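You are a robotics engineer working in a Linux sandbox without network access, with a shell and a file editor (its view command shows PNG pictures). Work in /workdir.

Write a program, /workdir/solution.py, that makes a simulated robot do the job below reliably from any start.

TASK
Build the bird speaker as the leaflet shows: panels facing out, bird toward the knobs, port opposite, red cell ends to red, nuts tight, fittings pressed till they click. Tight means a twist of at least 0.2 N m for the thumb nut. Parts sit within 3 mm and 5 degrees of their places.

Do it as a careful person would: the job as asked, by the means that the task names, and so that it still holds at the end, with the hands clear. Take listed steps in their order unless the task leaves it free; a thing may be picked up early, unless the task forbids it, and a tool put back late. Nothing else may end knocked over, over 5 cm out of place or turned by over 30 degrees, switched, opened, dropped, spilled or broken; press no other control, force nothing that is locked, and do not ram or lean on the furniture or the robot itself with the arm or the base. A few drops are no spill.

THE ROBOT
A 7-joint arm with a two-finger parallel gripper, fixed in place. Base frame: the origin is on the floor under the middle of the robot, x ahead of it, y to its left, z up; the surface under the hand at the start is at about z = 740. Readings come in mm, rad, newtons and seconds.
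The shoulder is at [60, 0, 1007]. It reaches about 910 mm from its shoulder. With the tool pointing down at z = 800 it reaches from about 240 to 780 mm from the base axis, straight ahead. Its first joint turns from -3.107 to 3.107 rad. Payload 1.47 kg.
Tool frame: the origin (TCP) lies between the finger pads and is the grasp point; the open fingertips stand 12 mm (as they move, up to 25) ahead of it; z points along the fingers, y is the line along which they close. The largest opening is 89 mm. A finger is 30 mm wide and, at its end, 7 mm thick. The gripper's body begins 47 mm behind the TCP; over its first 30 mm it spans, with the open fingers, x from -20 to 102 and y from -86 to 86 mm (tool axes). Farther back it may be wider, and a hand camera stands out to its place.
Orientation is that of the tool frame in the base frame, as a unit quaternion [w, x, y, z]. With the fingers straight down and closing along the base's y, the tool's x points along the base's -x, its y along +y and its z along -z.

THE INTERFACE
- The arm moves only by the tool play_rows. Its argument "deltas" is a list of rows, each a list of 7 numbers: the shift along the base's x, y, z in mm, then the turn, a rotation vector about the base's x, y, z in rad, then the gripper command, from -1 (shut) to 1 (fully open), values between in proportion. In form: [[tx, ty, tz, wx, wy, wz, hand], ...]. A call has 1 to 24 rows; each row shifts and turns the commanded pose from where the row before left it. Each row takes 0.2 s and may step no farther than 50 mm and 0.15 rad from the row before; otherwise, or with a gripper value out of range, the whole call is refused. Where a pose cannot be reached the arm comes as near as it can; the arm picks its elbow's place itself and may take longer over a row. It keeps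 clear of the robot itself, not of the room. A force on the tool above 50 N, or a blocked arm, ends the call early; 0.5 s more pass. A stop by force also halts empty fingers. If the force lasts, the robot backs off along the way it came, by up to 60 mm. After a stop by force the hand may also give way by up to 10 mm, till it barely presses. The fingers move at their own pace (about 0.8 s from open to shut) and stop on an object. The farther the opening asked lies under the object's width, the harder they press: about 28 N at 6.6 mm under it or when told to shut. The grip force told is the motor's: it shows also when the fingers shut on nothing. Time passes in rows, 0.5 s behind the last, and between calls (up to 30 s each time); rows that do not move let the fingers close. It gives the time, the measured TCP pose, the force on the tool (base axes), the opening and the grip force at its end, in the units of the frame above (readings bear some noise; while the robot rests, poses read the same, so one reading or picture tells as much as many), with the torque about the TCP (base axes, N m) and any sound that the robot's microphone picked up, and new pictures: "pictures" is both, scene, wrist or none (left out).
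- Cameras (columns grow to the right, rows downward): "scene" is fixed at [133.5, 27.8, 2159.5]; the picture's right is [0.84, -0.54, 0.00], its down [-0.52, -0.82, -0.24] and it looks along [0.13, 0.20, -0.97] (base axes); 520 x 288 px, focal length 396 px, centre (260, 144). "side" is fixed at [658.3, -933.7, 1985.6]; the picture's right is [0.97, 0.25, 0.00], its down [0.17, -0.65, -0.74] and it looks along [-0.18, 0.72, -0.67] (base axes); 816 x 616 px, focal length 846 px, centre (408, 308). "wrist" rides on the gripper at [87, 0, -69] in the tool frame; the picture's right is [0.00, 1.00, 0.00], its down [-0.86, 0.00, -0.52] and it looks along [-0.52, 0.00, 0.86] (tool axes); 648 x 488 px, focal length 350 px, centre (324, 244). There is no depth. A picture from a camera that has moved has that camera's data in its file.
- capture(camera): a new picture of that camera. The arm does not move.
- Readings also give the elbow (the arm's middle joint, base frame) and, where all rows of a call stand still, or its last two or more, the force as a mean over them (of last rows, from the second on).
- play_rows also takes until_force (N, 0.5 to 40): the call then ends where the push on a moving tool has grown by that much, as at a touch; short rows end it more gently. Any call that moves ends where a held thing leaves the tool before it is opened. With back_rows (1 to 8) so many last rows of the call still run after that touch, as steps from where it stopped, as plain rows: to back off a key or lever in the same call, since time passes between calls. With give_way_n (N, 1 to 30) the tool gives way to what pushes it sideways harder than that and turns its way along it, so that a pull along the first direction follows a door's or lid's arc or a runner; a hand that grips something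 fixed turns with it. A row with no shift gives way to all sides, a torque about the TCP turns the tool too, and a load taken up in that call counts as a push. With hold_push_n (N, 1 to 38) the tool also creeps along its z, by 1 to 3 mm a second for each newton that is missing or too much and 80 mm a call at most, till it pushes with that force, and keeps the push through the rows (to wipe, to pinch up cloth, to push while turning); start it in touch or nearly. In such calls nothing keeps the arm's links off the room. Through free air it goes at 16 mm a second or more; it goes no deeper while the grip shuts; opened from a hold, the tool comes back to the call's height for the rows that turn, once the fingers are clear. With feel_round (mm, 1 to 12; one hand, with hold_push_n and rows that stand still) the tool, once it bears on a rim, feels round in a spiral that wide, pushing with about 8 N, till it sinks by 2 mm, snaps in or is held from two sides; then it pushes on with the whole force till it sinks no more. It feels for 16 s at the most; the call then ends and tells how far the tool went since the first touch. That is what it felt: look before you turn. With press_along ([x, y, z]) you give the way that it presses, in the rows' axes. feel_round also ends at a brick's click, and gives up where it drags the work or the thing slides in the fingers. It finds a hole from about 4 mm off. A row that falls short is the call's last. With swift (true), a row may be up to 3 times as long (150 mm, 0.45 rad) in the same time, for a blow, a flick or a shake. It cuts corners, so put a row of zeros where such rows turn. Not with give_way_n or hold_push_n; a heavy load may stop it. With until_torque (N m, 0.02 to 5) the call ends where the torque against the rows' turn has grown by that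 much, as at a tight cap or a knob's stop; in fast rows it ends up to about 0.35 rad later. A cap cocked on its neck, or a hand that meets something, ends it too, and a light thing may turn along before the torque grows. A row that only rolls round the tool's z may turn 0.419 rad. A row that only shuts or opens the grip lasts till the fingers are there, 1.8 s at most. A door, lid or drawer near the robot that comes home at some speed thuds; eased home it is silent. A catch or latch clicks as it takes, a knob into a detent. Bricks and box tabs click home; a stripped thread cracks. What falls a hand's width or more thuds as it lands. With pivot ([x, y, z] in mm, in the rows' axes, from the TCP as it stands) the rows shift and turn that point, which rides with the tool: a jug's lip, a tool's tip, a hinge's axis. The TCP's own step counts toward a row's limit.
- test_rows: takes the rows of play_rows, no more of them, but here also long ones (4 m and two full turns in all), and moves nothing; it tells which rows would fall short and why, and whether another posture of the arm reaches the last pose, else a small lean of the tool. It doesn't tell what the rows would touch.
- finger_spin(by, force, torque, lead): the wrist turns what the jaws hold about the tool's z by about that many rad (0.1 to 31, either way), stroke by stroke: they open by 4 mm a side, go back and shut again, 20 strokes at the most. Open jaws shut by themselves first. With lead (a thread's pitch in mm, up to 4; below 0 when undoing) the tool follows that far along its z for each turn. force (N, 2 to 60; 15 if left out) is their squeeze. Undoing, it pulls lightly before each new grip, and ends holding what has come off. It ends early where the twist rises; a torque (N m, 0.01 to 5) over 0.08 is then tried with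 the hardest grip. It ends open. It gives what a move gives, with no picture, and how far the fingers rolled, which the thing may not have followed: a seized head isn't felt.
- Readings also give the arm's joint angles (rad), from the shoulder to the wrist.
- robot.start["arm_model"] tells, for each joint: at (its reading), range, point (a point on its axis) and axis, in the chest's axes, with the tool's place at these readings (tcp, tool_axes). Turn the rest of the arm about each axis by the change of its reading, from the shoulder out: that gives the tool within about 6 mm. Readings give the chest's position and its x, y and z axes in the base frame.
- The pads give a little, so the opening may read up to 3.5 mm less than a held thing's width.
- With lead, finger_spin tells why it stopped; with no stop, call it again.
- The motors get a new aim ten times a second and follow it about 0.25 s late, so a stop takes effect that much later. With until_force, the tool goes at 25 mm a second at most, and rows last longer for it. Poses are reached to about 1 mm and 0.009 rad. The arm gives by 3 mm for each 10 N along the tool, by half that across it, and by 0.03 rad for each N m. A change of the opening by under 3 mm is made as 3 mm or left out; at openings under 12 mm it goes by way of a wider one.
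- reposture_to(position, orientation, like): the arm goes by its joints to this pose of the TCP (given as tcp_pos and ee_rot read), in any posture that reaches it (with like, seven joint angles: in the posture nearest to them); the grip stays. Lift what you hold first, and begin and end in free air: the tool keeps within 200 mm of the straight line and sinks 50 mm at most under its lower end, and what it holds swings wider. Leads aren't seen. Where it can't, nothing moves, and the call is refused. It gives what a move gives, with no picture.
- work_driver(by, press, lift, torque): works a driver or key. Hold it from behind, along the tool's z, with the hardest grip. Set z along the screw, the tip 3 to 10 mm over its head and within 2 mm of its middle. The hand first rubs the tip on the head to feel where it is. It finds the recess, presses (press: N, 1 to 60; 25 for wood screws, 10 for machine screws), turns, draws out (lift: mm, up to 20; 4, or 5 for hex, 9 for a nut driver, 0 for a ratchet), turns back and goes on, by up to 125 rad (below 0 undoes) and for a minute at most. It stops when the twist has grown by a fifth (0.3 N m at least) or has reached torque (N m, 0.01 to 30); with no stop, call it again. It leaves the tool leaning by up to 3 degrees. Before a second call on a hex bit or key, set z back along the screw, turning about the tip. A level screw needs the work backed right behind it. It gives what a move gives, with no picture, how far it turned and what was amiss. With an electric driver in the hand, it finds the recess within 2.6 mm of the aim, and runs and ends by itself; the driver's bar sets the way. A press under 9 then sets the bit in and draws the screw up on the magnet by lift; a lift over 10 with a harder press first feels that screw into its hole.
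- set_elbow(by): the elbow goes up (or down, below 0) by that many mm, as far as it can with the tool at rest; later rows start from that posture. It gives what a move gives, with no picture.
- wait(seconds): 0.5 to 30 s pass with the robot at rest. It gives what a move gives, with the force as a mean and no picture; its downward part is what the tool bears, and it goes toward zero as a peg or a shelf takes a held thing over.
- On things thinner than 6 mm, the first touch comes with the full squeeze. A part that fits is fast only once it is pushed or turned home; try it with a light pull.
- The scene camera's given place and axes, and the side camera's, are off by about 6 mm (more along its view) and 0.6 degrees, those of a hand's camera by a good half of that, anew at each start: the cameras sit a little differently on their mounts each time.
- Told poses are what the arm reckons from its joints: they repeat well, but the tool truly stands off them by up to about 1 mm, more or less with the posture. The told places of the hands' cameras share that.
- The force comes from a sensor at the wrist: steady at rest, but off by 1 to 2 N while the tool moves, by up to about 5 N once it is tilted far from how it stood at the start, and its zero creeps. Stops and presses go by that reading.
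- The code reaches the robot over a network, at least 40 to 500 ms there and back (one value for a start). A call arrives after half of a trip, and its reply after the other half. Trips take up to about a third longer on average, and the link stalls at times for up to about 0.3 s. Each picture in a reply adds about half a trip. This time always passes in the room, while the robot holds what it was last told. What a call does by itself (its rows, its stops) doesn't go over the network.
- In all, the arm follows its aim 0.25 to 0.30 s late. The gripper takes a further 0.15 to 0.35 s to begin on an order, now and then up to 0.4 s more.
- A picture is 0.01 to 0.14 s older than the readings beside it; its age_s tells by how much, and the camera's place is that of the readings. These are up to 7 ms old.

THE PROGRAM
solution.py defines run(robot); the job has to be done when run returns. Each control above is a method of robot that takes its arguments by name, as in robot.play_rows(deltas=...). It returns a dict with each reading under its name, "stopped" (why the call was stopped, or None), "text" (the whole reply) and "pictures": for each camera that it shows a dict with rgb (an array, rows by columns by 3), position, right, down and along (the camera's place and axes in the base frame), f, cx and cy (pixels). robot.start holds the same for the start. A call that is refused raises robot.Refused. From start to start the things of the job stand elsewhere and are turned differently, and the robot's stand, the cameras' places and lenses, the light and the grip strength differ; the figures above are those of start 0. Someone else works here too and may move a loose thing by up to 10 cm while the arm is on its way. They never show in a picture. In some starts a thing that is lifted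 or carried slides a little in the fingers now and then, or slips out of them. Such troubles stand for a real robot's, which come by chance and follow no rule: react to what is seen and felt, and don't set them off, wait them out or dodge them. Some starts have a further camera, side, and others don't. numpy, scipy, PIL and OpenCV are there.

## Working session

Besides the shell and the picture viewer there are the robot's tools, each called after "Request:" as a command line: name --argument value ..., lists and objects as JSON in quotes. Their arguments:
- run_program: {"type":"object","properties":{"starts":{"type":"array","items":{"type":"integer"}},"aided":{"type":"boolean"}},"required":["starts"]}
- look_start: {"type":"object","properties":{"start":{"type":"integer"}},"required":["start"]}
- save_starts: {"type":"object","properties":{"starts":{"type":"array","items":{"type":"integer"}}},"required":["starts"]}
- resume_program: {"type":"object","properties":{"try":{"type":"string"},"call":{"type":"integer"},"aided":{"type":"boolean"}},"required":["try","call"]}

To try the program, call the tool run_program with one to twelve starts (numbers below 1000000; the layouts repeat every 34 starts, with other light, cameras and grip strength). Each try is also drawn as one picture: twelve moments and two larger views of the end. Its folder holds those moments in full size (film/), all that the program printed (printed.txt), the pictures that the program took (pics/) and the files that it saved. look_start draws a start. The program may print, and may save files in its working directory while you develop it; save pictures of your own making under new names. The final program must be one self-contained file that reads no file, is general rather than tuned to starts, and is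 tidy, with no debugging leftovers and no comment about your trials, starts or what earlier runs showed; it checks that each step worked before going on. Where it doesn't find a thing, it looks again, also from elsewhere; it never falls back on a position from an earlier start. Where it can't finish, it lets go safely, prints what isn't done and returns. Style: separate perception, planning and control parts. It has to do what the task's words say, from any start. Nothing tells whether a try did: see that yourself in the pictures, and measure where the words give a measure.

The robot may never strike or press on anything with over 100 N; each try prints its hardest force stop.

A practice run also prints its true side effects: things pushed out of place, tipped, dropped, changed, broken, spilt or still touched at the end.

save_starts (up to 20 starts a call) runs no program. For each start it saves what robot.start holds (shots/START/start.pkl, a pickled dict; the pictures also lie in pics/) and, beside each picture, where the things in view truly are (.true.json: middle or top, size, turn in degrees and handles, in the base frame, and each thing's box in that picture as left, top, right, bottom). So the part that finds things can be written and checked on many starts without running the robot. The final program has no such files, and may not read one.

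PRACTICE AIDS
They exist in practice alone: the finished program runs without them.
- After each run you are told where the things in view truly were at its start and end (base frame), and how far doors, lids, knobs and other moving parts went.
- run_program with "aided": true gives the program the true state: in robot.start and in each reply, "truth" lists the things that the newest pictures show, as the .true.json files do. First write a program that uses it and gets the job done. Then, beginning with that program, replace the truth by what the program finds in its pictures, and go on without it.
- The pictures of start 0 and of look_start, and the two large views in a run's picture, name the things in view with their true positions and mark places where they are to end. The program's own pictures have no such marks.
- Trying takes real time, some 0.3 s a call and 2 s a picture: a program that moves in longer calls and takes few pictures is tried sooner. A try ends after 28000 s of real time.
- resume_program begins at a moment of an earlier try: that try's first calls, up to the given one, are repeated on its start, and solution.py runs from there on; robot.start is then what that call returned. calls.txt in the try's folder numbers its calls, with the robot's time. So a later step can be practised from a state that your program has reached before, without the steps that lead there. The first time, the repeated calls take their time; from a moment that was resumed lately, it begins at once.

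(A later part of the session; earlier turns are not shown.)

View /workdir/runs/053_start5023/film.png

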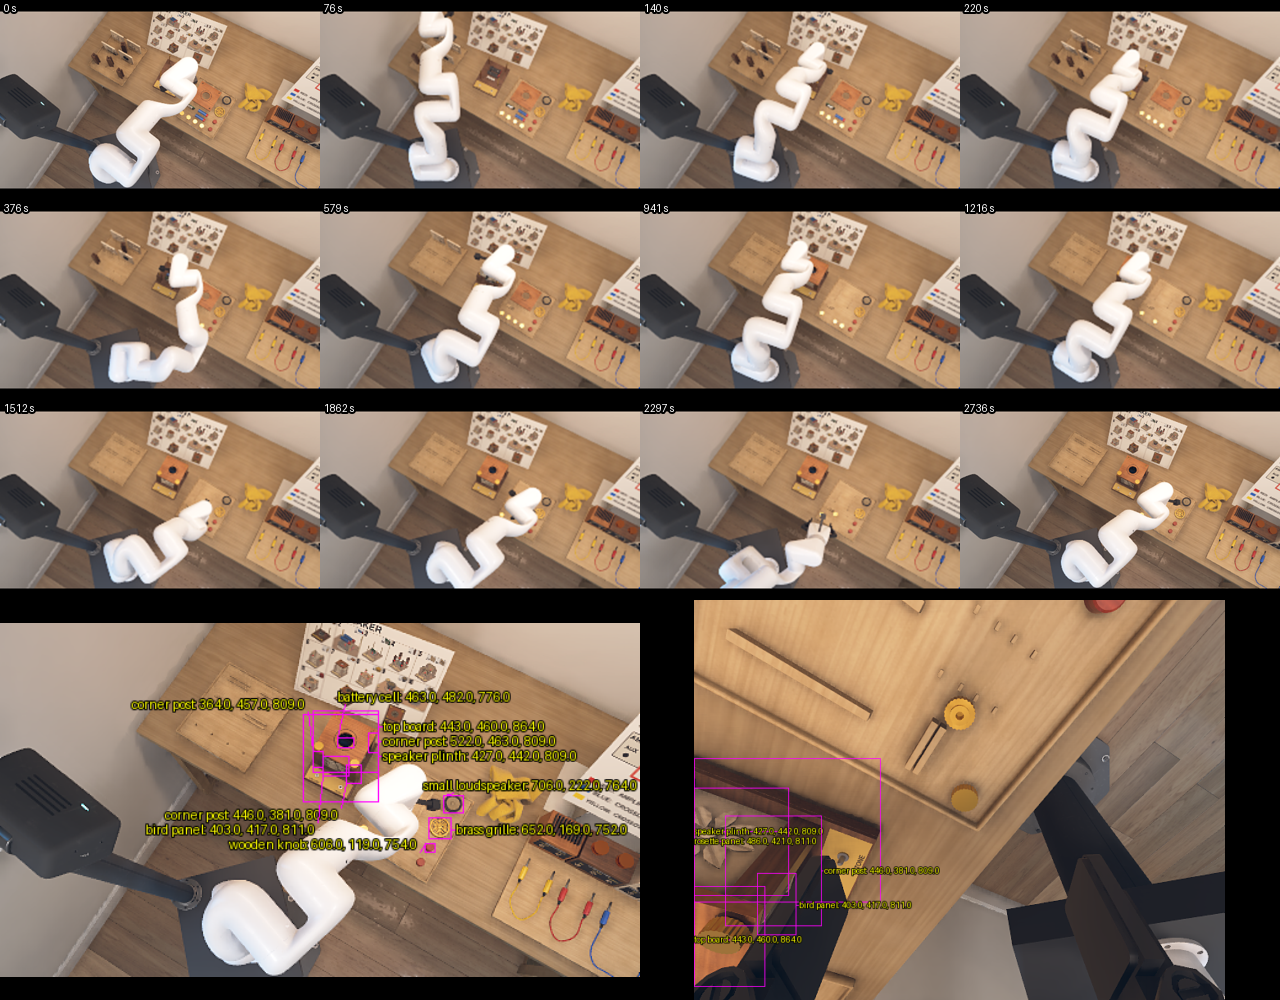

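```bash
cd /workdir; cat src/i_job.py
```

```text
# =============================================================================
# Control: the job
# =============================================================================

NUT_TWIST = 0.3     # N m; tight is 0.2
FIRM_PUSH = 43.0    # N
SEATED = 3.5        # mm; a part that seems higher over its seat is not down
TRIES = 20          # at a step
AIMS = 2            # at the seat, before the part is put down and taken anew


@dataclass
class Target:
    host: Thing         # the plinth or a tray
    seat: np.ndarray
    mouth: float
    catch: float = 0.0

    @property
    def frame(self):
        return self.host.frame @ self.seat


class Builder(Lookout):
    """Takes the parts one by one and puts them in their places."""

    def __init__(self, robot):
        super().__init__(robot)
        self.spoilt = []    # grips and prises that have failed in this step
        self.fast_at = 0    # the count of clicks when the part was taken
        self.tight = False

    @property
    def fast(self):
        return self.tight or self.arm.clicks > self.fast_at

    def spot(self, part, tool, opening):
        """Looks at a part from just above the tool's pose. Tells whether it lies as was thought."""
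        arm, before = self.arm, part.frame
        arm.set_hand(opening)
        self.travel(climb(tool, part.top + 25 - lowest(tool, []))[-1], look=True)
        arm.raise_elbow()
        if not self.scene.refit(part, [arm.view], fit_close if part.kind is PANEL else fit_standing):
            raise Setback(f"the {part.kind.name} is not where it was seen", before[:3, 3])
        return distance(part.frame, before) < 6 and angle_between(part.frame, before) < 0.15

    def grasp(self, part, grip):
        """Comes down round a part and shuts the fingers. Gives the part's pose in the hand."""
        arm = self.arm
        tool = grip.taking(part.frame)
        arm.settle(climb(tool, part.top + 3 - lowest(tool, []))[-1], within=0.8)
        arm.zero()
        if arm.feel([tool], 6, stride=3):
            arm.settle(tool, within=0.7)
        elif arm.tool[2, 3] > tool[2, 3] + 2.5:
            self.spoilt.append(grip)
            raise Setback(f"something is in the way of the {part.kind.name}", part.frame[:3, 3])
        arm.open_to(0)
        return self.check_grip(part, grip, tool)

    def grasp_relief(self, part, grip):
        """Sets the fingertips on a panel's face and draws them along it, up to the relief."""
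        arm = self.arm
        tool = grip.taking(part.frame)
        arm.move([tool @ pose(-20 * Z)])
        arm.settle(tool @ pose(-6 * Z), within=0.8)
        arm.zero()
        arm.feel([tool @ pose(10 * Z)], 3, stride=1)
        arm.play([arm.aim] * 2)
        tips = arm.tool @ pose((finger_length(arm.opening) - 0.3 * norm(arm.force)) * Z)
        for opening, asked in ((grip.width + 4, grip.width + 4), (grip.width, grip.width - 3)):
            arm.set_hand(asked)
            arm.play([tips @ pose(-finger_length(opening) * Z)] * 3)
        return self.check_grip(part, grip, arm.tool)

    def check_grip(self, part, grip, tool):
        """Gives the part's pose in the hand, if the fingers have shut on it."""
        arm = self.arm
        error = twist_of(inverse(tool) @ arm.tool)
        note("grip", arm.opening, arm.reply["grip_force"], arm.force, error)
        if not grip.holds(arm.opening, 1.3):
            self.spoilt += [grip] if part.fallen else []
            arm.open_to(grip.coming)
            if part.kind in PARTS:
                self.scene.lose(part)
            raise Setback(f"the fingers missed the {part.kind.name}", part.frame[:3, 3])
        return pose((-error[0], 0, -error[2]), (0, -error[4], 0)) @ inverse(grip.tool)

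    def lift(self, part, grip, held):
        arm = self.arm
        self.hold = Hold(part, grip, held)
        self.scene.loose.remove(part)
        arm.feel([shifted(arm.aim, 15 * Z)], 25)
        self.fast_at = arm.clicks
        self.check_hold()

    def fetch(self, part, goals, grips):
        """Takes a part so that it can be brought to one of the goals; gives that goal."""
        scene = self.scene
        if part.kind is PANEL and not part.fallen:
            self.face_panel(part)
        for _ in range(3):
            plan = plan_transfer(part.kind, part.frame, goals, scene.obstacles(without=part), scene.bench, grips)
            if plan is None:
                raise Setback(f"no grip takes the {part.kind.name} to its place", part.frame[:3, 3])
            note("plan", plan.cost, plan.grip.cost, plan.grip.tip, np.arccos(-plan.grip.tool[2, 2]))
            if self.spot(part, plan.grip.taking(part.frame), plan.grip.coming):
                break
        self.lift(part, plan.grip, (self.grasp_relief if plan.grip.light else self.grasp)(part, plan.grip))
        return plan.goal

    def prise_up(self, part, prise):
        """Pinches an edge of a flat part that lies, and swings it up."""
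        arm = self.arm
        self.spoilt.append(prise)
        tool, opening = prise.arrival(part.frame)
        if not self.spot(part, tool @ pose(-25 * Z), opening):
            raise Setback(f"the {part.kind.name} has moved", part.middle)
        tool, _ = prise.arrival(part.frame)
        arm.move([tool @ pose(-25 * Z)])
        arm.settle(tool @ pose(-14 * Z), within=0.6)
        arm.zero()
        arm.feel([tool @ pose(4 * prise.steep * Z)], 4, stride=1.2)
        arm.play([arm.aim] * 2)
        note("landed", twist_of(inverse(tool) @ arm.tool), arm.force)
        if prise.steep:
            arm.draw_along(prise.lean(part.frame), 13)
        arm.open_to(0)
        note("pinched", arm.opening, arm.reply["grip_force"], arm.force)
        if arm.opening > 0.75 * prise.thickness:
            arm.play(arm.rows_through([tool for tool, _ in prise.swing(part.frame) if tool[2, 3] > arm.tool[2, 3] + 3], 6))
        note("swung", arm.opening, arm.reply["grip_force"], arm.force, arm.hitch)
        self.lift(part, prise.grip, self.check_grip(part, prise.grip, arm.tool))
        self.spoilt.remove(prise)

    def holds(self):
        return self.hold.grip.holds(self.arm.opening, 3)

    def check_hold(self):
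        if not self.holds():
            raise Setback(f"the {self.hold.part.kind.name} has left the fingers")

    def measure(self, others=()):
        """Measures in the newest picture where the part lies in the hand. Tells whether it shows there."""
        hold = self.hold
        self.check_hold()
        fit = fit_held(self.arm.view, hold.part.kind, hold.held, hold.grip, others)
        note("held", fit.support, twist_of(fit.frame @ hold.grip.tool))
        shows = fit.support > (0.2 if distance(fit.frame, hold.held) < 1 else 0.35)
        if shows:
            hold.held = fit.frame
        return shows

    def sight(self, target):
        """Measures in the newest picture where the part lies in the hand, and where its host is."""
        arm, hold = self.arm, self.hold
        measured = self.measure()
        load = [(hold.part.shape, arm.tool @ hold.held)]
        found = self.scene.follow(target.host, [arm.view], load)
        show("sight", [arm.view], [*load, (target.host.shape, target.host.frame)], False)
        if not measured:
            raise Setback(f"the {hold.part.kind.name} lies oddly in the hand")
        if not found:
            raise Setback(f"the {target.host.kind.name} is not where it was seen", host=target.host)
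        slide = hold.held @ hold.grip.tool
        if norm(slide[:3, 3]) > 3 or norm(turn_of(slide)) > 0.05:
            if plan_goal(self.scene, hold.part.kind, hold.grip, hold.held, [target.frame]) is None:
                raise Setback(f"the {hold.part.kind.name} has slid too far in the fingers")

    def over(self, target, height):
        """The tool's pose with the part at that height above its seat."""
        return shifted(target.frame, height * Z) @ inverse(self.hold.held)

    def height_over(self, target):
        return (self.arm.tool @ self.hold.held)[2, 3] - target.frame[2, 3]

    def aim_at(self, target):
        """Brings the part just over the mouth of its seat. The last stretch is felt, as the part may have sagged."""
        arm = self.arm
        tool = self.over(target, target.mouth + 4)
        self.travel([tool, *self.way_up(tool)][-1], look=True)
        self.sight(target)
        for _ in range(3):
            self.travel(climb(self.over(target, target.mouth + 4), 10)[-1], look=True)
            self.sight(target)
            arm.zero()
            if arm.feel([self.over(target, target.mouth + 2)], 4, stride=3):
                arm.settle(self.over(target, target.mouth + 1.5), self.hold.held[:3, 3])
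                state(self, "aimed", target)
                return
            state(self, "early", target)
        raise Setback(f"something is in the {self.hold.part.kind.name}'s way")

    def sink(self, target):
        """Goes down till the part bears on something; slowly at first and at last."""
        arm, height = self.arm, self.height_over(target)
        levels = [level for count, level in enumerate(np.arange(height - 1.5, -3.1, -1.5)) if count < 4 or level < 12 or count % 3 == 0]
        arm.play([shifted(arm.aim, (level - height) * Z) for level in levels], until_force=5.0)
        state(self, "down", target)
        self.check_hold()
        return self.height_over(target)

    def insert(self, target):
        """Lowers the part into what guides it, and feels about where it catches on an edge."""
        arm, hold, kind = self.arm, self.hold, self.hold.part.kind
        inside = max(target.catch, 1.5)
        for attempt in range(4):
            height = self.sink(target)
            if kind.snug or inside < height < target.mouth - 15:
                arm.press(kind.snug * (1 + attempt / 3) or 10, height)
                state(self, "press", target)
                arm.relax()
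            if self.fast:
                return
            held = hold.held
            if kind is CARD or self.height_over(target) > inside:
                arm.look()
                self.measure(around(target.frame, self.scene.obstacles(), 200))
                show("stuck", [arm.view], [(kind.shape, arm.tool @ hold.held)])
                state(self, "measured", target)
            height = self.height_over(target)
            if height < (inside if attempt < 3 else max(inside, SEATED)):
                return
            if attempt == 3 or kind is PANEL and height > target.mouth - 15 > 0 and hold.tries < AIMS:
                break
            if height > target.mouth - 3 and norm((arm.tool @ (held - hold.held))[:2, 3]) > 1.2:
                arm.move(climb(arm.aim, 5))
                arm.settle(self.over(target, target.mouth + 1.5), hold.held[:3, 3])
            elif height > target.mouth - 3 and attempt == 1:
                arm.feel_round(2.5)
            else:
                arm.rub(1.0 + 0.3 * attempt, 0.015 + 0.005 * attempt, hold.held[:3, 3])
            state(self, "round", target)
            arm.relax()
        raise Setback(f"the {kind.name} does not go in")

    def press_home(self, target):
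        """Presses the part onto its seat, till it clicks or the fingers begin to slide on it."""
        self.arm.press(30 if target.catch else 8, self.height_over(target) + 1.8)
        state(self, "press", target)
        self.arm.relax()

    def thumb_home(self, kind, frame, height):
        """Presses a fitting home with the fingertips, harder than a grip bears."""
        arm = self.arm
        press = plan_press(self.scene, kind, frame)
        if press is None:
            raise Setback(f"the fingertips cannot get at the {kind.name}")
        tool = frame @ press.tool
        arm.open_to(0)
        self.travel(shifted(tool, (height + 12) * Z))
        arm.settle(shifted(tool, (height + 4) * Z), within=0.6)
        arm.zero()
        arm.feel([shifted(tool, -2 * Z)], 5, stride=1.5)
        note("thumb touch", press.cost, twist_of(inverse(tool) @ arm.tool), arm.force)
        arm.press(FIRM_PUSH, 8)
        note("thumb press", twist_of(inverse(tool) @ arm.tool), arm.force, arm.clicks)
        arm.relax()
        arm.move(climb(arm.aim, 40), stride=15)

    def screw_on(self, frame, left):
        """Spins a nut down what is left of its thread, till it does not yield to the full twist."""
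        arm = self.arm
        for _ in range(8):
            rolled, stopped = arm.spin(31, force=15, torque=NUT_TWIST, lead=THREAD_PITCH)
            note("spin", rolled, stopped, carry(inverse(frame), arm.tool[:3, 3]), arm.opening, arm.reply["stopped"])
            if stopped and rolled < 0.3:
                self.tight = True
                return
            left = max(left - rolled * THREAD_PITCH / (2 * np.pi), 0)
            centre = carry(frame, NUT.grips[0].tool[:3, 3] + (left + 2.5) * Z)
            arm.settle(flat(*centre, yaw_of(arm.tool)) @ DOWNWARD, within=0.5)

    def tighten(self, frame, height):
        """Goes back to a nut that is on its rod, and screws it down."""
        arm = self.arm
        plan = plan_transfer(NUT, frame, [frame], self.scene.obstacles(), self.scene.bench, NUT.grips)
        if plan is None:
            raise Setback("the fingers cannot get at the nut")
        tool = shifted(frame, (height + 2.5) * Z) @ plan.grip.tool
        arm.set_hand(plan.grip.coming)
        self.travel(shifted(tool, 15 * Z))
        if arm.feel([tool], 6, stride=3):
            self.screw_on(frame, height)
        arm.move(climb(arm.aim, 45), stride=15)

    def let_go(self):
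        arm, hold = self.arm, self.hold
        arm.relax()
        arm.open_to(hold.grip.going + max(arm.opening - hold.grip.width, 0))
        self.hold = None
        if abs(arm.tool[2, 1]) > 0.5:   # one finger is under the part
            arm.move([arm.aim @ pose(-25 * Z)], stride=5)
        arm.move(climb(arm.aim, 45), stride=15, look=True)
        return hold.part

    def set_in_slot(self, seat):
        part, tray = self.hold.part, self.scene.trays[CASE_TRAY]
        target = Target(tray, inverse(tray.frame) @ seat, SLOT_DEPTH)
        self.hold.tries, self.hold.slotted = AIMS, self.hold.slotted + 1
        self.aim_at(target)
        self.insert(target)
        self.press_home(target)
        part.frame = self.arm.tool @ self.hold.held
        self.let_go()
        self.scene.loose.append(part)

    def lay_down(self, goal):
        """Lowers the part till it touches, lets go and looks how it has come to lie."""
        arm, hold = self.arm, self.hold
        hold.tries = AIMS
        self.travel(shifted(goal, 30 * Z) @ inverse(hold.held), look=True)
        self.measure()
        arm.raise_elbow()
        tool = goal @ inverse(hold.held)
        arm.settle(shifted(tool, 12 * Z), within=0.8)
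        arm.zero()
        arm.feel([shifted(tool, -9 * Z)], 3.5, stride=1.5)
        hold.part.frame = arm.tool @ hold.held
        note("laid", twist_of(inverse(goal) @ hold.part.frame), arm.force)
        self.scene.lose(self.let_go())
        self.inspect(hold.part.middle)

    def put_down(self):
        """Puts the part in the hand down, upright if the grip allows it."""
        scene, hold, kind = self.scene, self.hold, self.hold.part.kind
        for goals in berths(scene, kind, slots=hold.slotted < 2):
            goal = plan_goal(scene, kind, hold.grip, hold.held, goals)
            if goal is not None:
                return self.set_in_slot(goal) if kind is PANEL and tilt_of(goal) < UPRIGHT else self.lay_down(goal)
        return self.lay_down(resting_place(scene, kind, self.arm.tool @ hold.held))

    def take_fallen(self, part):
        """Takes up a fallen part. A flat one is best taken by its top edge, else from above or by any edge."""
        scene = self.scene
        self.keep_limber()
        prise = plan_prise(scene, part, [0], self.spoilt, EASY_PLAN)
        righting = not prise and plan_righting(scene, part, self.spoilt)
        if righting:
            return self.fetch(part, *righting)
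        prise = prise or plan_prise(scene, part, range(4), self.spoilt)
        if prise:
            return self.prise_up(part, prise)
        scene.lose(part)
        raise Setback(f"the fallen {part.kind.name} cannot be taken up", part.middle)

    def right_fallen(self, step):
        """Puts each fallen part down upright; it may have to be taken several times on the way.

        The card cannot stand: it waits for its step, and stays in the hand once its top edge is held."""
        for _ in range(6):
            parts = [part for part in self.scene.loose if part.fallen and (part.kind is not CARD or step.kind is CARD)]
            if not parts:
                return
            self.take_fallen(max(parts, key=lambda part: (part.kind is not CARD, part.top)))
            if self.hold.part.kind is CARD and self.hold.grip.makeshift:
                return
            self.put_down()

    def draw_plinth_closer(self):
        """Slides the plinth toward the robot, by the card's socket, where a nut would be out of reach."""
        arm, scene, plinth = self.arm, self.scene, self.scene.plinth
        goal = plan_plinth_place(scene)
        if goal is None:
            return
        grip = min(PLINTH.grips, key=lambda grip: grip.cost + strain(plinth.frame @ grip.tool) + strain(goal @ grip.tool))
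        arm.set_hand(grip.coming)
        self.travel(self.way_up(plinth.frame @ grip.tool)[-1], look=True)
        if not scene.follow(plinth, [arm.view]):
            raise Setback("the plinth is not where it was seen")
        self.grasp(plinth, grip)
        arm.feel([goal @ grip.tool], 20, stride=4)
        plinth.frame = flat(*(arm.tool @ inverse(grip.tool))[:2, 3], scene.bench, yaw_of(arm.tool @ inverse(grip.tool)))
        arm.open_to(grip.coming)
        arm.move(self.way_up(arm.aim), stride=15, look=True)
        if not scene.follow(plinth, [arm.view]):
            raise Setback("the plinth is not where it was put")

    def choose(self, step, goals):
        """The part for a step and the grips to take it by. A far panel is first parked in an emptied slot."""
        scene, kind = self.scene, step.kind
        if kind is PANEL:
            self.name_panels()
        parts = [part for part in scene.all_of(kind) if part.face == step.face and not part.fallen]
        if not parts:
            raise Setback(f"the {step.name} is not to be seen")
        grips = shunning(kind.grips, self.spoilt)
        if kind is PANEL:
            part = plan_pick(scene, parts, goals, straight(grips), EASY_PLAN)
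            if part:
                return part, straight(grips)
            parking = plan_parking(scene, parts, goals)
            if parking:
                self.set_in_slot(self.fetch(*parking, PANEL.grips))
                return parking[0], straight(grips)
        return plan_pick(scene, parts, goals, grips) or parts[0], grips

    def take(self, step):
        """Gets the step's part into the hand, unless it is there and lies well. Gives the pose to which it is to be brought."""
        scene, hold = self.scene, self.hold
        goals = twins(step.kind, scene.plinth.frame @ step.seat)
        if hold and (hold.tries >= AIMS or plan_goal(scene, step.kind, hold.grip, hold.held, goals) is None):
            self.put_down()
        if not self.hold:
            self.keep_limber()
            self.seek(step.kind)
            self.right_fallen(step)
        if not self.hold:
            part, grips = self.choose(step, goals)
            return self.fetch(part, goals, grips)
        goal = plan_goal(scene, step.kind, self.hold.grip, self.hold.held, goals)
        if goal is None:
            raise Setback(f"the {step.name} cannot be brought to its place as it is held")
        return goal

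    def bring(self, step):
        """Takes a part to its seat, makes it fast as far as the grip allows, and lets go."""
        arm, scene = self.arm, self.scene
        goal = self.take(step)
        self.hold.tries += 1
        target = Target(scene.plinth, inverse(scene.plinth.frame) @ goal, step.mouth, step.catch)
        self.aim_at(target)
        self.insert(target)
        if step.kind is NUT:
            arm.relax()
            self.hold = None
            self.screw_on(target.frame, THREAD)
            arm.move(climb(arm.aim, 45), stride=15, look=True)
        else:
            if not self.fast:
                self.press_home(target)
            self.let_go()

    def find_on_seat(self, step, views=None):
        """The pose of the step's part if it lies on its seat or just over it, else None."""
        scene = self.scene
        place = scene.plinth.frame @ step.seat
        views = views or self.look_round(place[:3, 3], height=min(place[2, 3] - scene.bench, 60))
        if not scene.follow(scene.plinth, views, [(step.kind.shape, place)]):
            return None
        return scene.fit_on_seat(views, step)

    def fit(self, step):
        """One try at a step. An earlier try may have left the part in the hand, or on its seat."""
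        scene, kind = self.scene, step.kind
        limit = step.catch + SEATED
        scene.loose = [part for part in scene.loose if distance(part.frame, scene.plinth.frame @ step.seat) > limit]
        frame = self.find_on_seat(step) if not self.hold and scene.missing(kind) > 0 else None
        if frame is None:
            self.bring(step)
            frame = self.find_on_seat(step, [self.arm.view])
            if frame is None or frame[2, 3] > scene.bench + step.seat[2, 3] + limit:
                frame = self.find_on_seat(step)
        place = scene.plinth.frame @ step.seat
        if frame is None:
            raise Setback(f"the {step.name} is not in its place", place[:3, 3])
        height = max(frame[2, 3] - place[2, 3], 0.0)
        if height > limit:
            scene.loose.append(Thing(kind, frame, step.face))
            raise Setback(f"the {step.name} has not gone down to its seat")
        if step.catch and not self.fast:
            if kind is NUT:
                self.tighten(place, height)
            else:
                self.thumb_home(kind, place, height)
            if not self.fast:
                raise Setback(f"the {step.name} is not fast")
            if self.find_on_seat(step, [self.arm.look()]) is None and self.find_on_seat(step) is None:
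                raise Setback(f"the {step.name} has left its place", place[:3, 3])

    def free_hand(self):
        """Gets the hand into free air. It lets go of a part that is stuck."""
        arm = self.arm
        arm.relax()
        if self.hold and not arm.feel(self.way_up(arm.aim), 7) and self.holds():
            note("jammed", arm.force)
            self.let_go()
        try:
            arm.move(self.way_up(arm.aim), stride=10)
        except Setback:
            if norm(arm.force) < 10:
                arm.straighten_elbow()
            arm.move(self.way_up(arm.aim), stride=10)

    def recover(self, setback):
        """Gets the hand clear, and brings what is known of the bench up to date."""
        arm, scene, place = self.arm, self.scene, setback.place
        if self.hold and not self.holds():
            self.hold.part.frame = arm.tool @ self.hold.held
            scene.lose(self.hold.part)
            place, self.hold = arm.tool[:3, 3], None
        self.free_hand()
        self.keep_limber()
        if not scene.plinth or not scene.loose:
            return
        if not self.hold:
            arm.set_hand(FULL_OPENING)
        if place is None and setback.host in scene.trays.values():
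            scene.follow(setback.host, self.look_round(setback.host.frame[:3, 3], 10), lost=True)
        elif place is None:
            if not scene.follow(scene.plinth, self.look_round(carry(scene.plinth.frame, (0, -20, 0)), 60)):
                self.find_plinth()
        elif not self.hold:
            self.inspect(place)

    def persist(self, action, *details):
        """Tries an action till it works. Tells whether it did."""
        self.spoilt, self.fast_at, self.tight, setback = [], self.arm.clicks, False, None
        for _ in range(TRIES):
            try:
                if setback:
                    self.recover(setback)
                action(*details)
                return True
            except Setback as error:
                setback = error
            except (self.arm.robot.Refused, ArithmeticError, LookupError, ValueError) as error:
                note(traceback.format_exc())
                setback = Setback(f"a call or a reckoning failed ({error})")
            note("SETBACK", setback, setback.place)
            print(f"Setback: {setback}.")
        return False

    def wind_up(self):
        """Puts down what is still in the hand, and takes the hand clear of the work."""
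        if self.hold:
            self.put_down()
        self.free_hand()

    def run(self):
        scene = self.scene
        if scene.plinth or self.persist(self.survey):
            self.persist(self.draw_plinth_closer)
            checkpoint(self, scene.to_do[0])
            while scene.to_do and self.persist(self.fit, scene.to_do[0]):
                scene.build(scene.to_do[0])
                if scene.to_do: checkpoint(self, scene.to_do[0])
        self.persist(self.wind_up)
        print(f"Not done: {', '.join(step.name for step in scene.to_do)}." if scene.to_do else "The bird speaker is built.")


def run(robot):
    Builder(robot).run()
```

```bash
cd /workdir; cat src/f_plan.py
```

```text
# =============================================================================
# Planning: what the arm can reach, where it can pass and how it takes a part
# =============================================================================

SHOULDER = np.array([60.0, 0.0, 1007.0])
UPPER_ARM, FOREARM, WRIST_OFFSET = 297.7, 351.2, 76.0
EASY_STRETCH, FULL_STRETCH, FULL_ROLL, FULL_TILT = 615.0, 641.0, 2.93, 1.22
HEADROOM = 162.0    # above this height over the bench the way is free
EASY_PLAN = 8.0     # a plan that costs more comes close to an obstacle or to the end of the reach
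BRUSH = 1.5         # the hand's shape is drawn so much too large


def wrist_of(tool):
    """The wrist's distance from the shoulder, and the last joint's angle."""
    axis = tool[:3, 2]
    flange = tool[:3, 3] - WRIST * axis - SHOULDER
    ahead = unit(flange * (1, 1, 0))
    span = norm(flange - WRIST_OFFSET * ahead)
    bend = np.arccos(min((span ** 2 + FOREARM ** 2 - UPPER_ARM ** 2) / (2 * span * FOREARM), 1))
    slope = np.arcsin(flange[2] / span) - bend - 0.22
    forearm = np.cos(slope) * ahead + np.sin(slope) * Z
    outward = unit(forearm - axis * (forearm @ axis))
    plumb = wrap(np.arctan2(ahead[1], ahead[0]) - np.arctan2(tool[1, 0] + tool[0, 1], tool[0, 0] - tool[1, 1]))
    roll = plumb + wrap(np.arctan2(-outward @ tool[:3, 1], outward @ tool[:3, 0]) - plumb)
    return norm(flange - WRIST_OFFSET * outward), roll


def strain(tool):
    """How awkward a pose is for the arm; infinite where it is out of reach."""
    tilt = np.pi - tilt_of(tool)
    if tilt > FULL_TILT:
        return np.inf
    stretch, roll = wrist_of(tool)
    cramped = norm(carry(tool, -WRIST * Z)[:2] - SHOULDER[:2]) < 240
    if cramped or stretch > FULL_STRETCH or abs(roll) > FULL_ROLL:
        return np.inf
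    return 0.08 * roll ** 2 + 5 * max(0.0, abs(roll) - 2.5) + max(0.0, stretch - 605) / 15 + 4 * max(0.0, tilt - 0.8)


def bearing(frame):
    return np.arctan2(*(frame[1::-1, 3] - SHOULDER[1::-1]))


def heading_and_lean(tool, roll):
    """Splits a tool's turn into one about the vertical, counted as the last joint does, and a lean."""
    normal = np.cross(-Z, tool[:3, 2])
    lean = unit(normal) * np.arctan2(norm(normal), -tool[2, 2])
    straight = bearing(tool) - roll
    return straight + wrap(yaw_of(pose(turn=-lean) @ tool) - straight), lean


def glide(start, goal, roll, stride):
    """Poses along a straight line that turn the way round which the last joint allows."""
    heading, lean = heading_and_lean(start, roll)
    last_heading, last_lean = heading_and_lean(goal, roll if angle_between(start, goal) < 0.2 else wrist_of(goal)[1])
    turn = np.hypot(last_heading - heading, norm(last_lean - lean))
    count = int(np.ceil(max(distance(start, goal) / stride, turn / 0.12, 1)))
    return [pose(start[:3, 3] + k * (goal - start)[:3, 3], lean + k * (last_lean - lean))
            @ flat(0, 0, 0, heading + k * (last_heading - heading)) @ DOWNWARD
            for k in np.arange(1, count + 1) / count]


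def drawn_in(tool, stretch):
    """The pose, shifted toward the base till the arm is stretched no farther than this."""
    inward = np.r_[unit(SHOULDER[:2] - tool[:2, 3]), 0]
    while wrist_of(tool)[0] > stretch and norm(SHOULDER[:2] - tool[:2, 3]) > 200:
        tool = shifted(tool, inward)
    return tool


def climb(tool, rise):
    """Poses that go straight up, and in toward the base where the arm's reach ends."""
    poses, count = [], int(np.ceil(max(rise, 0) / 20))
    for _ in range(count):
        tool = drawn_in(shifted(tool, rise / count * Z), FULL_STRETCH + 2)
        poses.append(tool)
    return poses


def lowest(tool, load):
    """The height of the lowest point of the hand and of what it holds."""
    points = [carry(tool, hand_shape(round(FULL_OPENING / 2)).skin)]
    points += [carry(tool @ held, shape.skin) for shape, held in load]
    return np.vstack(points)[:, 2].min()


def visit_cost(tool, grip, opening, part, obstacles, bench):
    """What it costs to come down to a pose, to open or shut there, and to leave with or without the part."""
    hand, held = hand_shape(round(opening)), inverse(grip.tool)
    if carry(tool, hand_shape(round(grip.width)).skin)[:, 2].min() < bench + 1:
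        return np.inf
    obstacles = [(shape, frame) for shape, frame in obstacles if distance(frame, tool) < 480]
    gap = gap_between(hand, tool, obstacles)
    for above in climb(tool, bench + HEADROOM - lowest(tool, [(part, held)])):
        if gap < -BRUSH:
            break
        gap = gap_between(hand, above, obstacles, gap)
        if norm(above[:2, 3] - tool[:2, 3]) > 0.5:
            free = above[2, 3] > tool[2, 3] + 25
            gap = min(gap, gap_between(part, above @ held, obstacles) - 2 * BRUSH) if free else -np.inf
    return np.inf if gap < -BRUSH else 3 * (1 - gap / 12) ** 2 + 4 * max(0.0, 1 - gap)


def twins(kind, frame):
    """The poses in which a part looks as it does in this one."""
    return [frame @ flat(0, 0, 0, yaw) for yaw in spaced(kind.symmetry or 24)]


@dataclass
class Transfer:
    grip: Grip
    goal: np.ndarray
    cost: float


def plan_transfer(kind, frame, goals, obstacles, bench, grips):
    """The cheapest grip that takes the part from its pose to one of the goals, or None."""
    strains, visits = {}, {}

    def cached(table, tool, work, *details):
        key = tuple(np.round(tool[:3].ravel() + 1e-4, 2))
        if key not in table:
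            table[key] = work(tool, *details)
        return table[key]

    options = []
    for grip in grips:
        overlean = max(norm(grip.tipped(frame)[:2, 2]) - SLOT_LEAN + 0.02, 0.0) if grip.tip else 0.0
        taking = grip.cost + 80 * overlean + strain(grip.taking(frame)) if overlean < 0.13 else np.inf
        if np.isfinite(taking):
            options += [Transfer(grip, goal, taking + cached(strains, goal @ grip.tool, strain)) for goal in goals]
    best = Transfer(None, None, np.inf)
    for option in sorted(options, key=lambda option: option.cost):
        grip = option.grip
        for tool, opening in ((grip.taking(frame), grip.coming), (option.goal @ grip.tool, grip.going)):
            if option.cost < best.cost:
                option.cost += cached(visits, tool, visit_cost, grip, opening, kind.shape, obstacles, bench)
        if option.cost < best.cost:
            best = option
    return best if best.grip else None


def straight(grips):
    """The grips that bear a push."""
    return [grip for grip in grips if norm(grip.tool[:2, 3]) < 5 and grip.tool[2, 2] < -0.95]


def shunning(grips, spoilt):
    """The grips, made dearer as far as they are like those that have failed."""
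    failed = [grip for grip in spoilt if isinstance(grip, Grip)]
    return [replace(grip, cost=grip.cost + 3 * sum(map(grip.likeness, failed))) for grip in grips]


def plan_pick(scene, parts, goals, grips, limit=np.inf):
    """Of several like parts, the one that is easiest to take to one of the goals; None if none costs under the limit."""
    plans = [(plan_transfer(part.kind, part.frame, goals, scene.obstacles(without=part), scene.bench, grips), part) for part in parts]
    return min(((plan.cost, part) for plan, part in plans if plan and plan.cost < limit),
               key=lambda entry: entry[0], default=(None, None))[1]


def plan_goal(scene, kind, grip, held, goals):
    """The goal to which a part is best brought as it lies in the hand, or None."""
    grip = replace(grip, tool=inverse(held))
    costs = [strain(goal @ grip.tool) for goal in goals]
    costs = [cost + visit_cost(goal @ grip.tool, grip, grip.going, kind.shape, scene.obstacles(), scene.bench)
             if np.isfinite(cost) else cost for cost, goal in zip(costs, goals)]
    return goals[np.argmin(costs)] if np.isfinite(min(costs, default=np.inf)) else None


def plan_press(scene, kind, frame):
    """How the fingertips best press on a part in its place."""
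    plan = plan_transfer(kind, frame, [frame], scene.obstacles(), scene.bench, kind.presses)
    return plan and plan.grip


def plan_parking(scene, panels, goals):
    """A panel, and the seats in a free slot from which a straight grip can take it on; or None."""
    for slot in sorted(scene.free_slots(), key=lambda slot: distance(slot, pose(SHOULDER))):
        seats = [seat for seat in either_way(slot) if plan_pick(scene, [Thing(PANEL, seat)], goals, straight(PANEL.grips), EASY_PLAN)]
        panel = plan_pick(scene, panels, seats, PANEL.grips)
        if panel:
            return panel, seats
    return None


def open_places(scene, count=8):
    """The roomiest places within easy reach, in the trays and on the strip of bench between them."""
    first, second = (carry(tray.frame, np.outer(np.linspace(-100, 100, 9), Y)) for tray in scene.trays.values())
    points = np.vstack([first + share * (second - first) for share in np.linspace(-0.15, 1.15, 40)])
    taken = cKDTree(np.vstack([carry(frame, shape.skin)[:, :2] for shape, frame in scene.obstacles()]))
    worth = np.minimum(taken.query(points[:, :2])[0], 45) - 0.1 * np.abs(norm(points[:, :2] - SHOULDER[:2]) - 520)
    places = []
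    for point in points[np.argsort(-worth)]:
        if len(places) < count and scene.floor_at(point) < scene.bench + DECK and all(norm(point - other) > 45 for other in places):
            places.append(point)
    return places


def berths(scene, kind, slots=True):
    """Sets of poses in which a part can be put down; the best set first."""
    if kind is PANEL:
        if slots:
            yield [seat for slot in scene.free_slots() for seat in either_way(slot)]
        others = [(thing.shape, thing.frame) for thing in scene.loose]
        for slope, angles in ((0.17, [0.0]), (0.6, spaced(4))):
            poses = [spun(scene.trays[CASE_TRAY].frame @ perch @ pose(turn=(slope - np.pi / 2) * X), angle)
                     for perch in PERCHES for angle in angles]
            yield [frame for frame in poses if gap_between(kind.shape, frame, others) > 4]
    spots = [flat(*place[:2], scene.floor_at(place), bearing(pose(place)) + yaw) for place in open_places(scene) for yaw in spaced(8)]
    if kind is CARD:    # it cannot stand, so it has to lie where its top edge can be taken
        spots = [spot for spot in spots if plan_prise(scene, Thing(kind, spot @ kind.lying(kind.fall.releases[0], 0)), [0], [], EASY_PLAN)]
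    for turn in kind.fall.releases:
        poses = [spot @ kind.lying(turn, 1.0 if kind is POST else 6.0) for spot in spots]
        yield [frame for frame in poses if gap_between(kind.shape, frame, around(frame, scene.obstacles(), 400)) > 4]


def resting_place(scene, kind, frame):
    """Where a part can be put down just as it is turned."""
    place = open_places(scene)[0]
    return flat(*place[:2], 0) @ kind.lying(pose(turn=turn_of(frame)), scene.floor_at(place) + 6)


def plan_righting(scene, part, spoilt):
    """The best set of berths to which a fallen part can be taken, and the grips for it; or None."""
    kind, others = part.kind, scene.obstacles(without=part)
    grips = shunning(RELIEF_GRIPS.get(part.face, []) if kind is PANEL else kind.fall.grips, spoilt)
    for goals in berths(scene, kind):
        if plan_transfer(kind, part.frame, goals, others, scene.bench, grips):
            return goals, grips
    return None


def prise_cost(scene, prise, part, others):
    """What it costs to come to a lying part's edge and to swing it up."""
    frame = part.frame
    tool, opening = prise.arrival(frame)
    tips = carry(tool, finger_shape(round(opening)).skin)
    low = tips[np.argmin(tips[:, 2])]
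    gap = gap_between(hand_shape(round(opening)), tool, others, min(2 * (low[2] - scene.floor_at(low)), 12))
    if gap < 0:
        return np.inf
    start = tool @ pose(-25 * Z)
    swing = prise.swing(frame)
    way = [(above, opening) for above in (tool @ pose(-12 * Z), start, *climb(start, scene.bench + HEADROOM - lowest(start, [])))]
    way += prise.lean(frame)[::3] + swing + [(above, 8) for above in climb(swing[-1][0], 100)]
    for tool, opening in way:
        gap = gap_between(hand_shape(round(opening)), tool, others, gap)
        if gap < -BRUSH:
            return np.inf
    swept = gap_between(part.shape, swing[-1][0] @ pose(-15 * Z) @ inverse(prise.grip.tool), others)
    return strain(swing[-1][0]) + 3 * (1 - gap / 12) ** 2 + 4 * max(0.0, 1 - gap) + max(0.0, -swept)


def plan_prise(scene, part, quarters, spoilt, limit=np.inf):
    """The cheapest way to take a lying part by one of these edges; None if none costs under the limit."""
    others = around(part.frame, scene.obstacles(without=part), 520)
    failures = [prise.quarter for prise in spoilt if isinstance(prise, Prise)]
    options = [(prise.cost + 4 * failures.count(prise.quarter) + strain(prise.arrival(part.frame)[0]), prise)
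               for prise in part.kind.fall.prises[int(part.frame[2, 1] < 0)] if prise.quarter in quarters and prise not in spoilt]
    best = None
    for cost, prise in sorted(options, key=lambda option: option[0]):
        if cost >= limit:
            break
        cost += prise_cost(scene, prise, part, others)
        if cost < limit:
            limit, best = cost, prise
    if part in scene.loose: note("prise", limit, best and (best.quarter, best.bite, best.reach, best.rock))
    return best


def plan_plinth_place(scene):
    """A place close by at which the arm reaches all the nuts and panels with ease; None if the plinth stands so."""
    tools = [step.seat @ flat(0, 0, step.mouth) @ step.kind.grips[0].tool for step in scene.to_do if step.kind in (NUT, PANEL)]
    start = scene.plinth.frame

    def overreach(frame):
        return max(max(wrist_of(frame @ tool)[0] for tool in tools) - EASY_STRETCH, 0.0)

    if not tools or overreach(start) < 8:
        return None
    options = []
    for way, slant, yaw in itertools.product((20, 30, 40), both_ways(0.4), both_ways(0.12, 0.24, 0.36)):
        toward = bearing(start) + np.pi + slant
        frame = turned(shifted(start, (way * np.cos(toward), way * np.sin(toward), 0)), yaw)
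        options.append((overreach(frame) + 0.1 * way + 15 * abs(yaw) + abs(slant), frame))
    others = scene.obstacles(without=scene.plinth)
    room = min(gap_between(scene.plinth.shape, start, others), 8)
    return next((frame for _, frame in sorted(options, key=lambda option: option[0])
                 if gap_between(scene.plinth.shape, frame, others) >= room), None)


def viewpoint(scene, target, eye, present, load, heading, headroom):
    """A pose that puts the camera at the eye, or as near as the arm can, with the target well in view."""
    inward, hand = np.r_[unit(SHOULDER[:2] - eye[:2]), 0], hand_shape(round(FULL_OPENING))
    headings = spaced(24) if heading is None else heading + np.array(both_ways(0.2, 0.4))
    for retreat in np.arange(0, 400, 20):
        place, options = eye + retreat * inward, []
        for yaw, pitch in itertools.product(headings, np.arange(-0.3, 0.95, 0.15)):
            tool = flat(0, 0, 0, yaw) @ DOWNWARD @ pose(turn=pitch * Y)
            tool[:3, 3] = place - carry(tool, CAMERA[:3, 3])
            right, down, along = carry(inverse(tool @ CAMERA), target)
            aside = np.hypot(right / along, down / along + 0.12)
            if along > 0 and aside < 0.3:
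                cost = strain(tool) + 4 * aside + abs(pitch) + 0.3 * angle_between(tool, present)
                options.append((cost, tool))
        for cost, tool in sorted(options, key=lambda option: option[0]):
            height = lowest(tool, load) - scene.bench
            if np.isfinite(cost) and height > headroom and all(
                    gap_between(hand, above, scene.obstacles(), 25) >= 25 for above in [tool, *climb(tool, HEADROOM - height)]):
                return tool
        eye = eye + (5 if headroom == HEADROOM else 15) * Z
    return None
```

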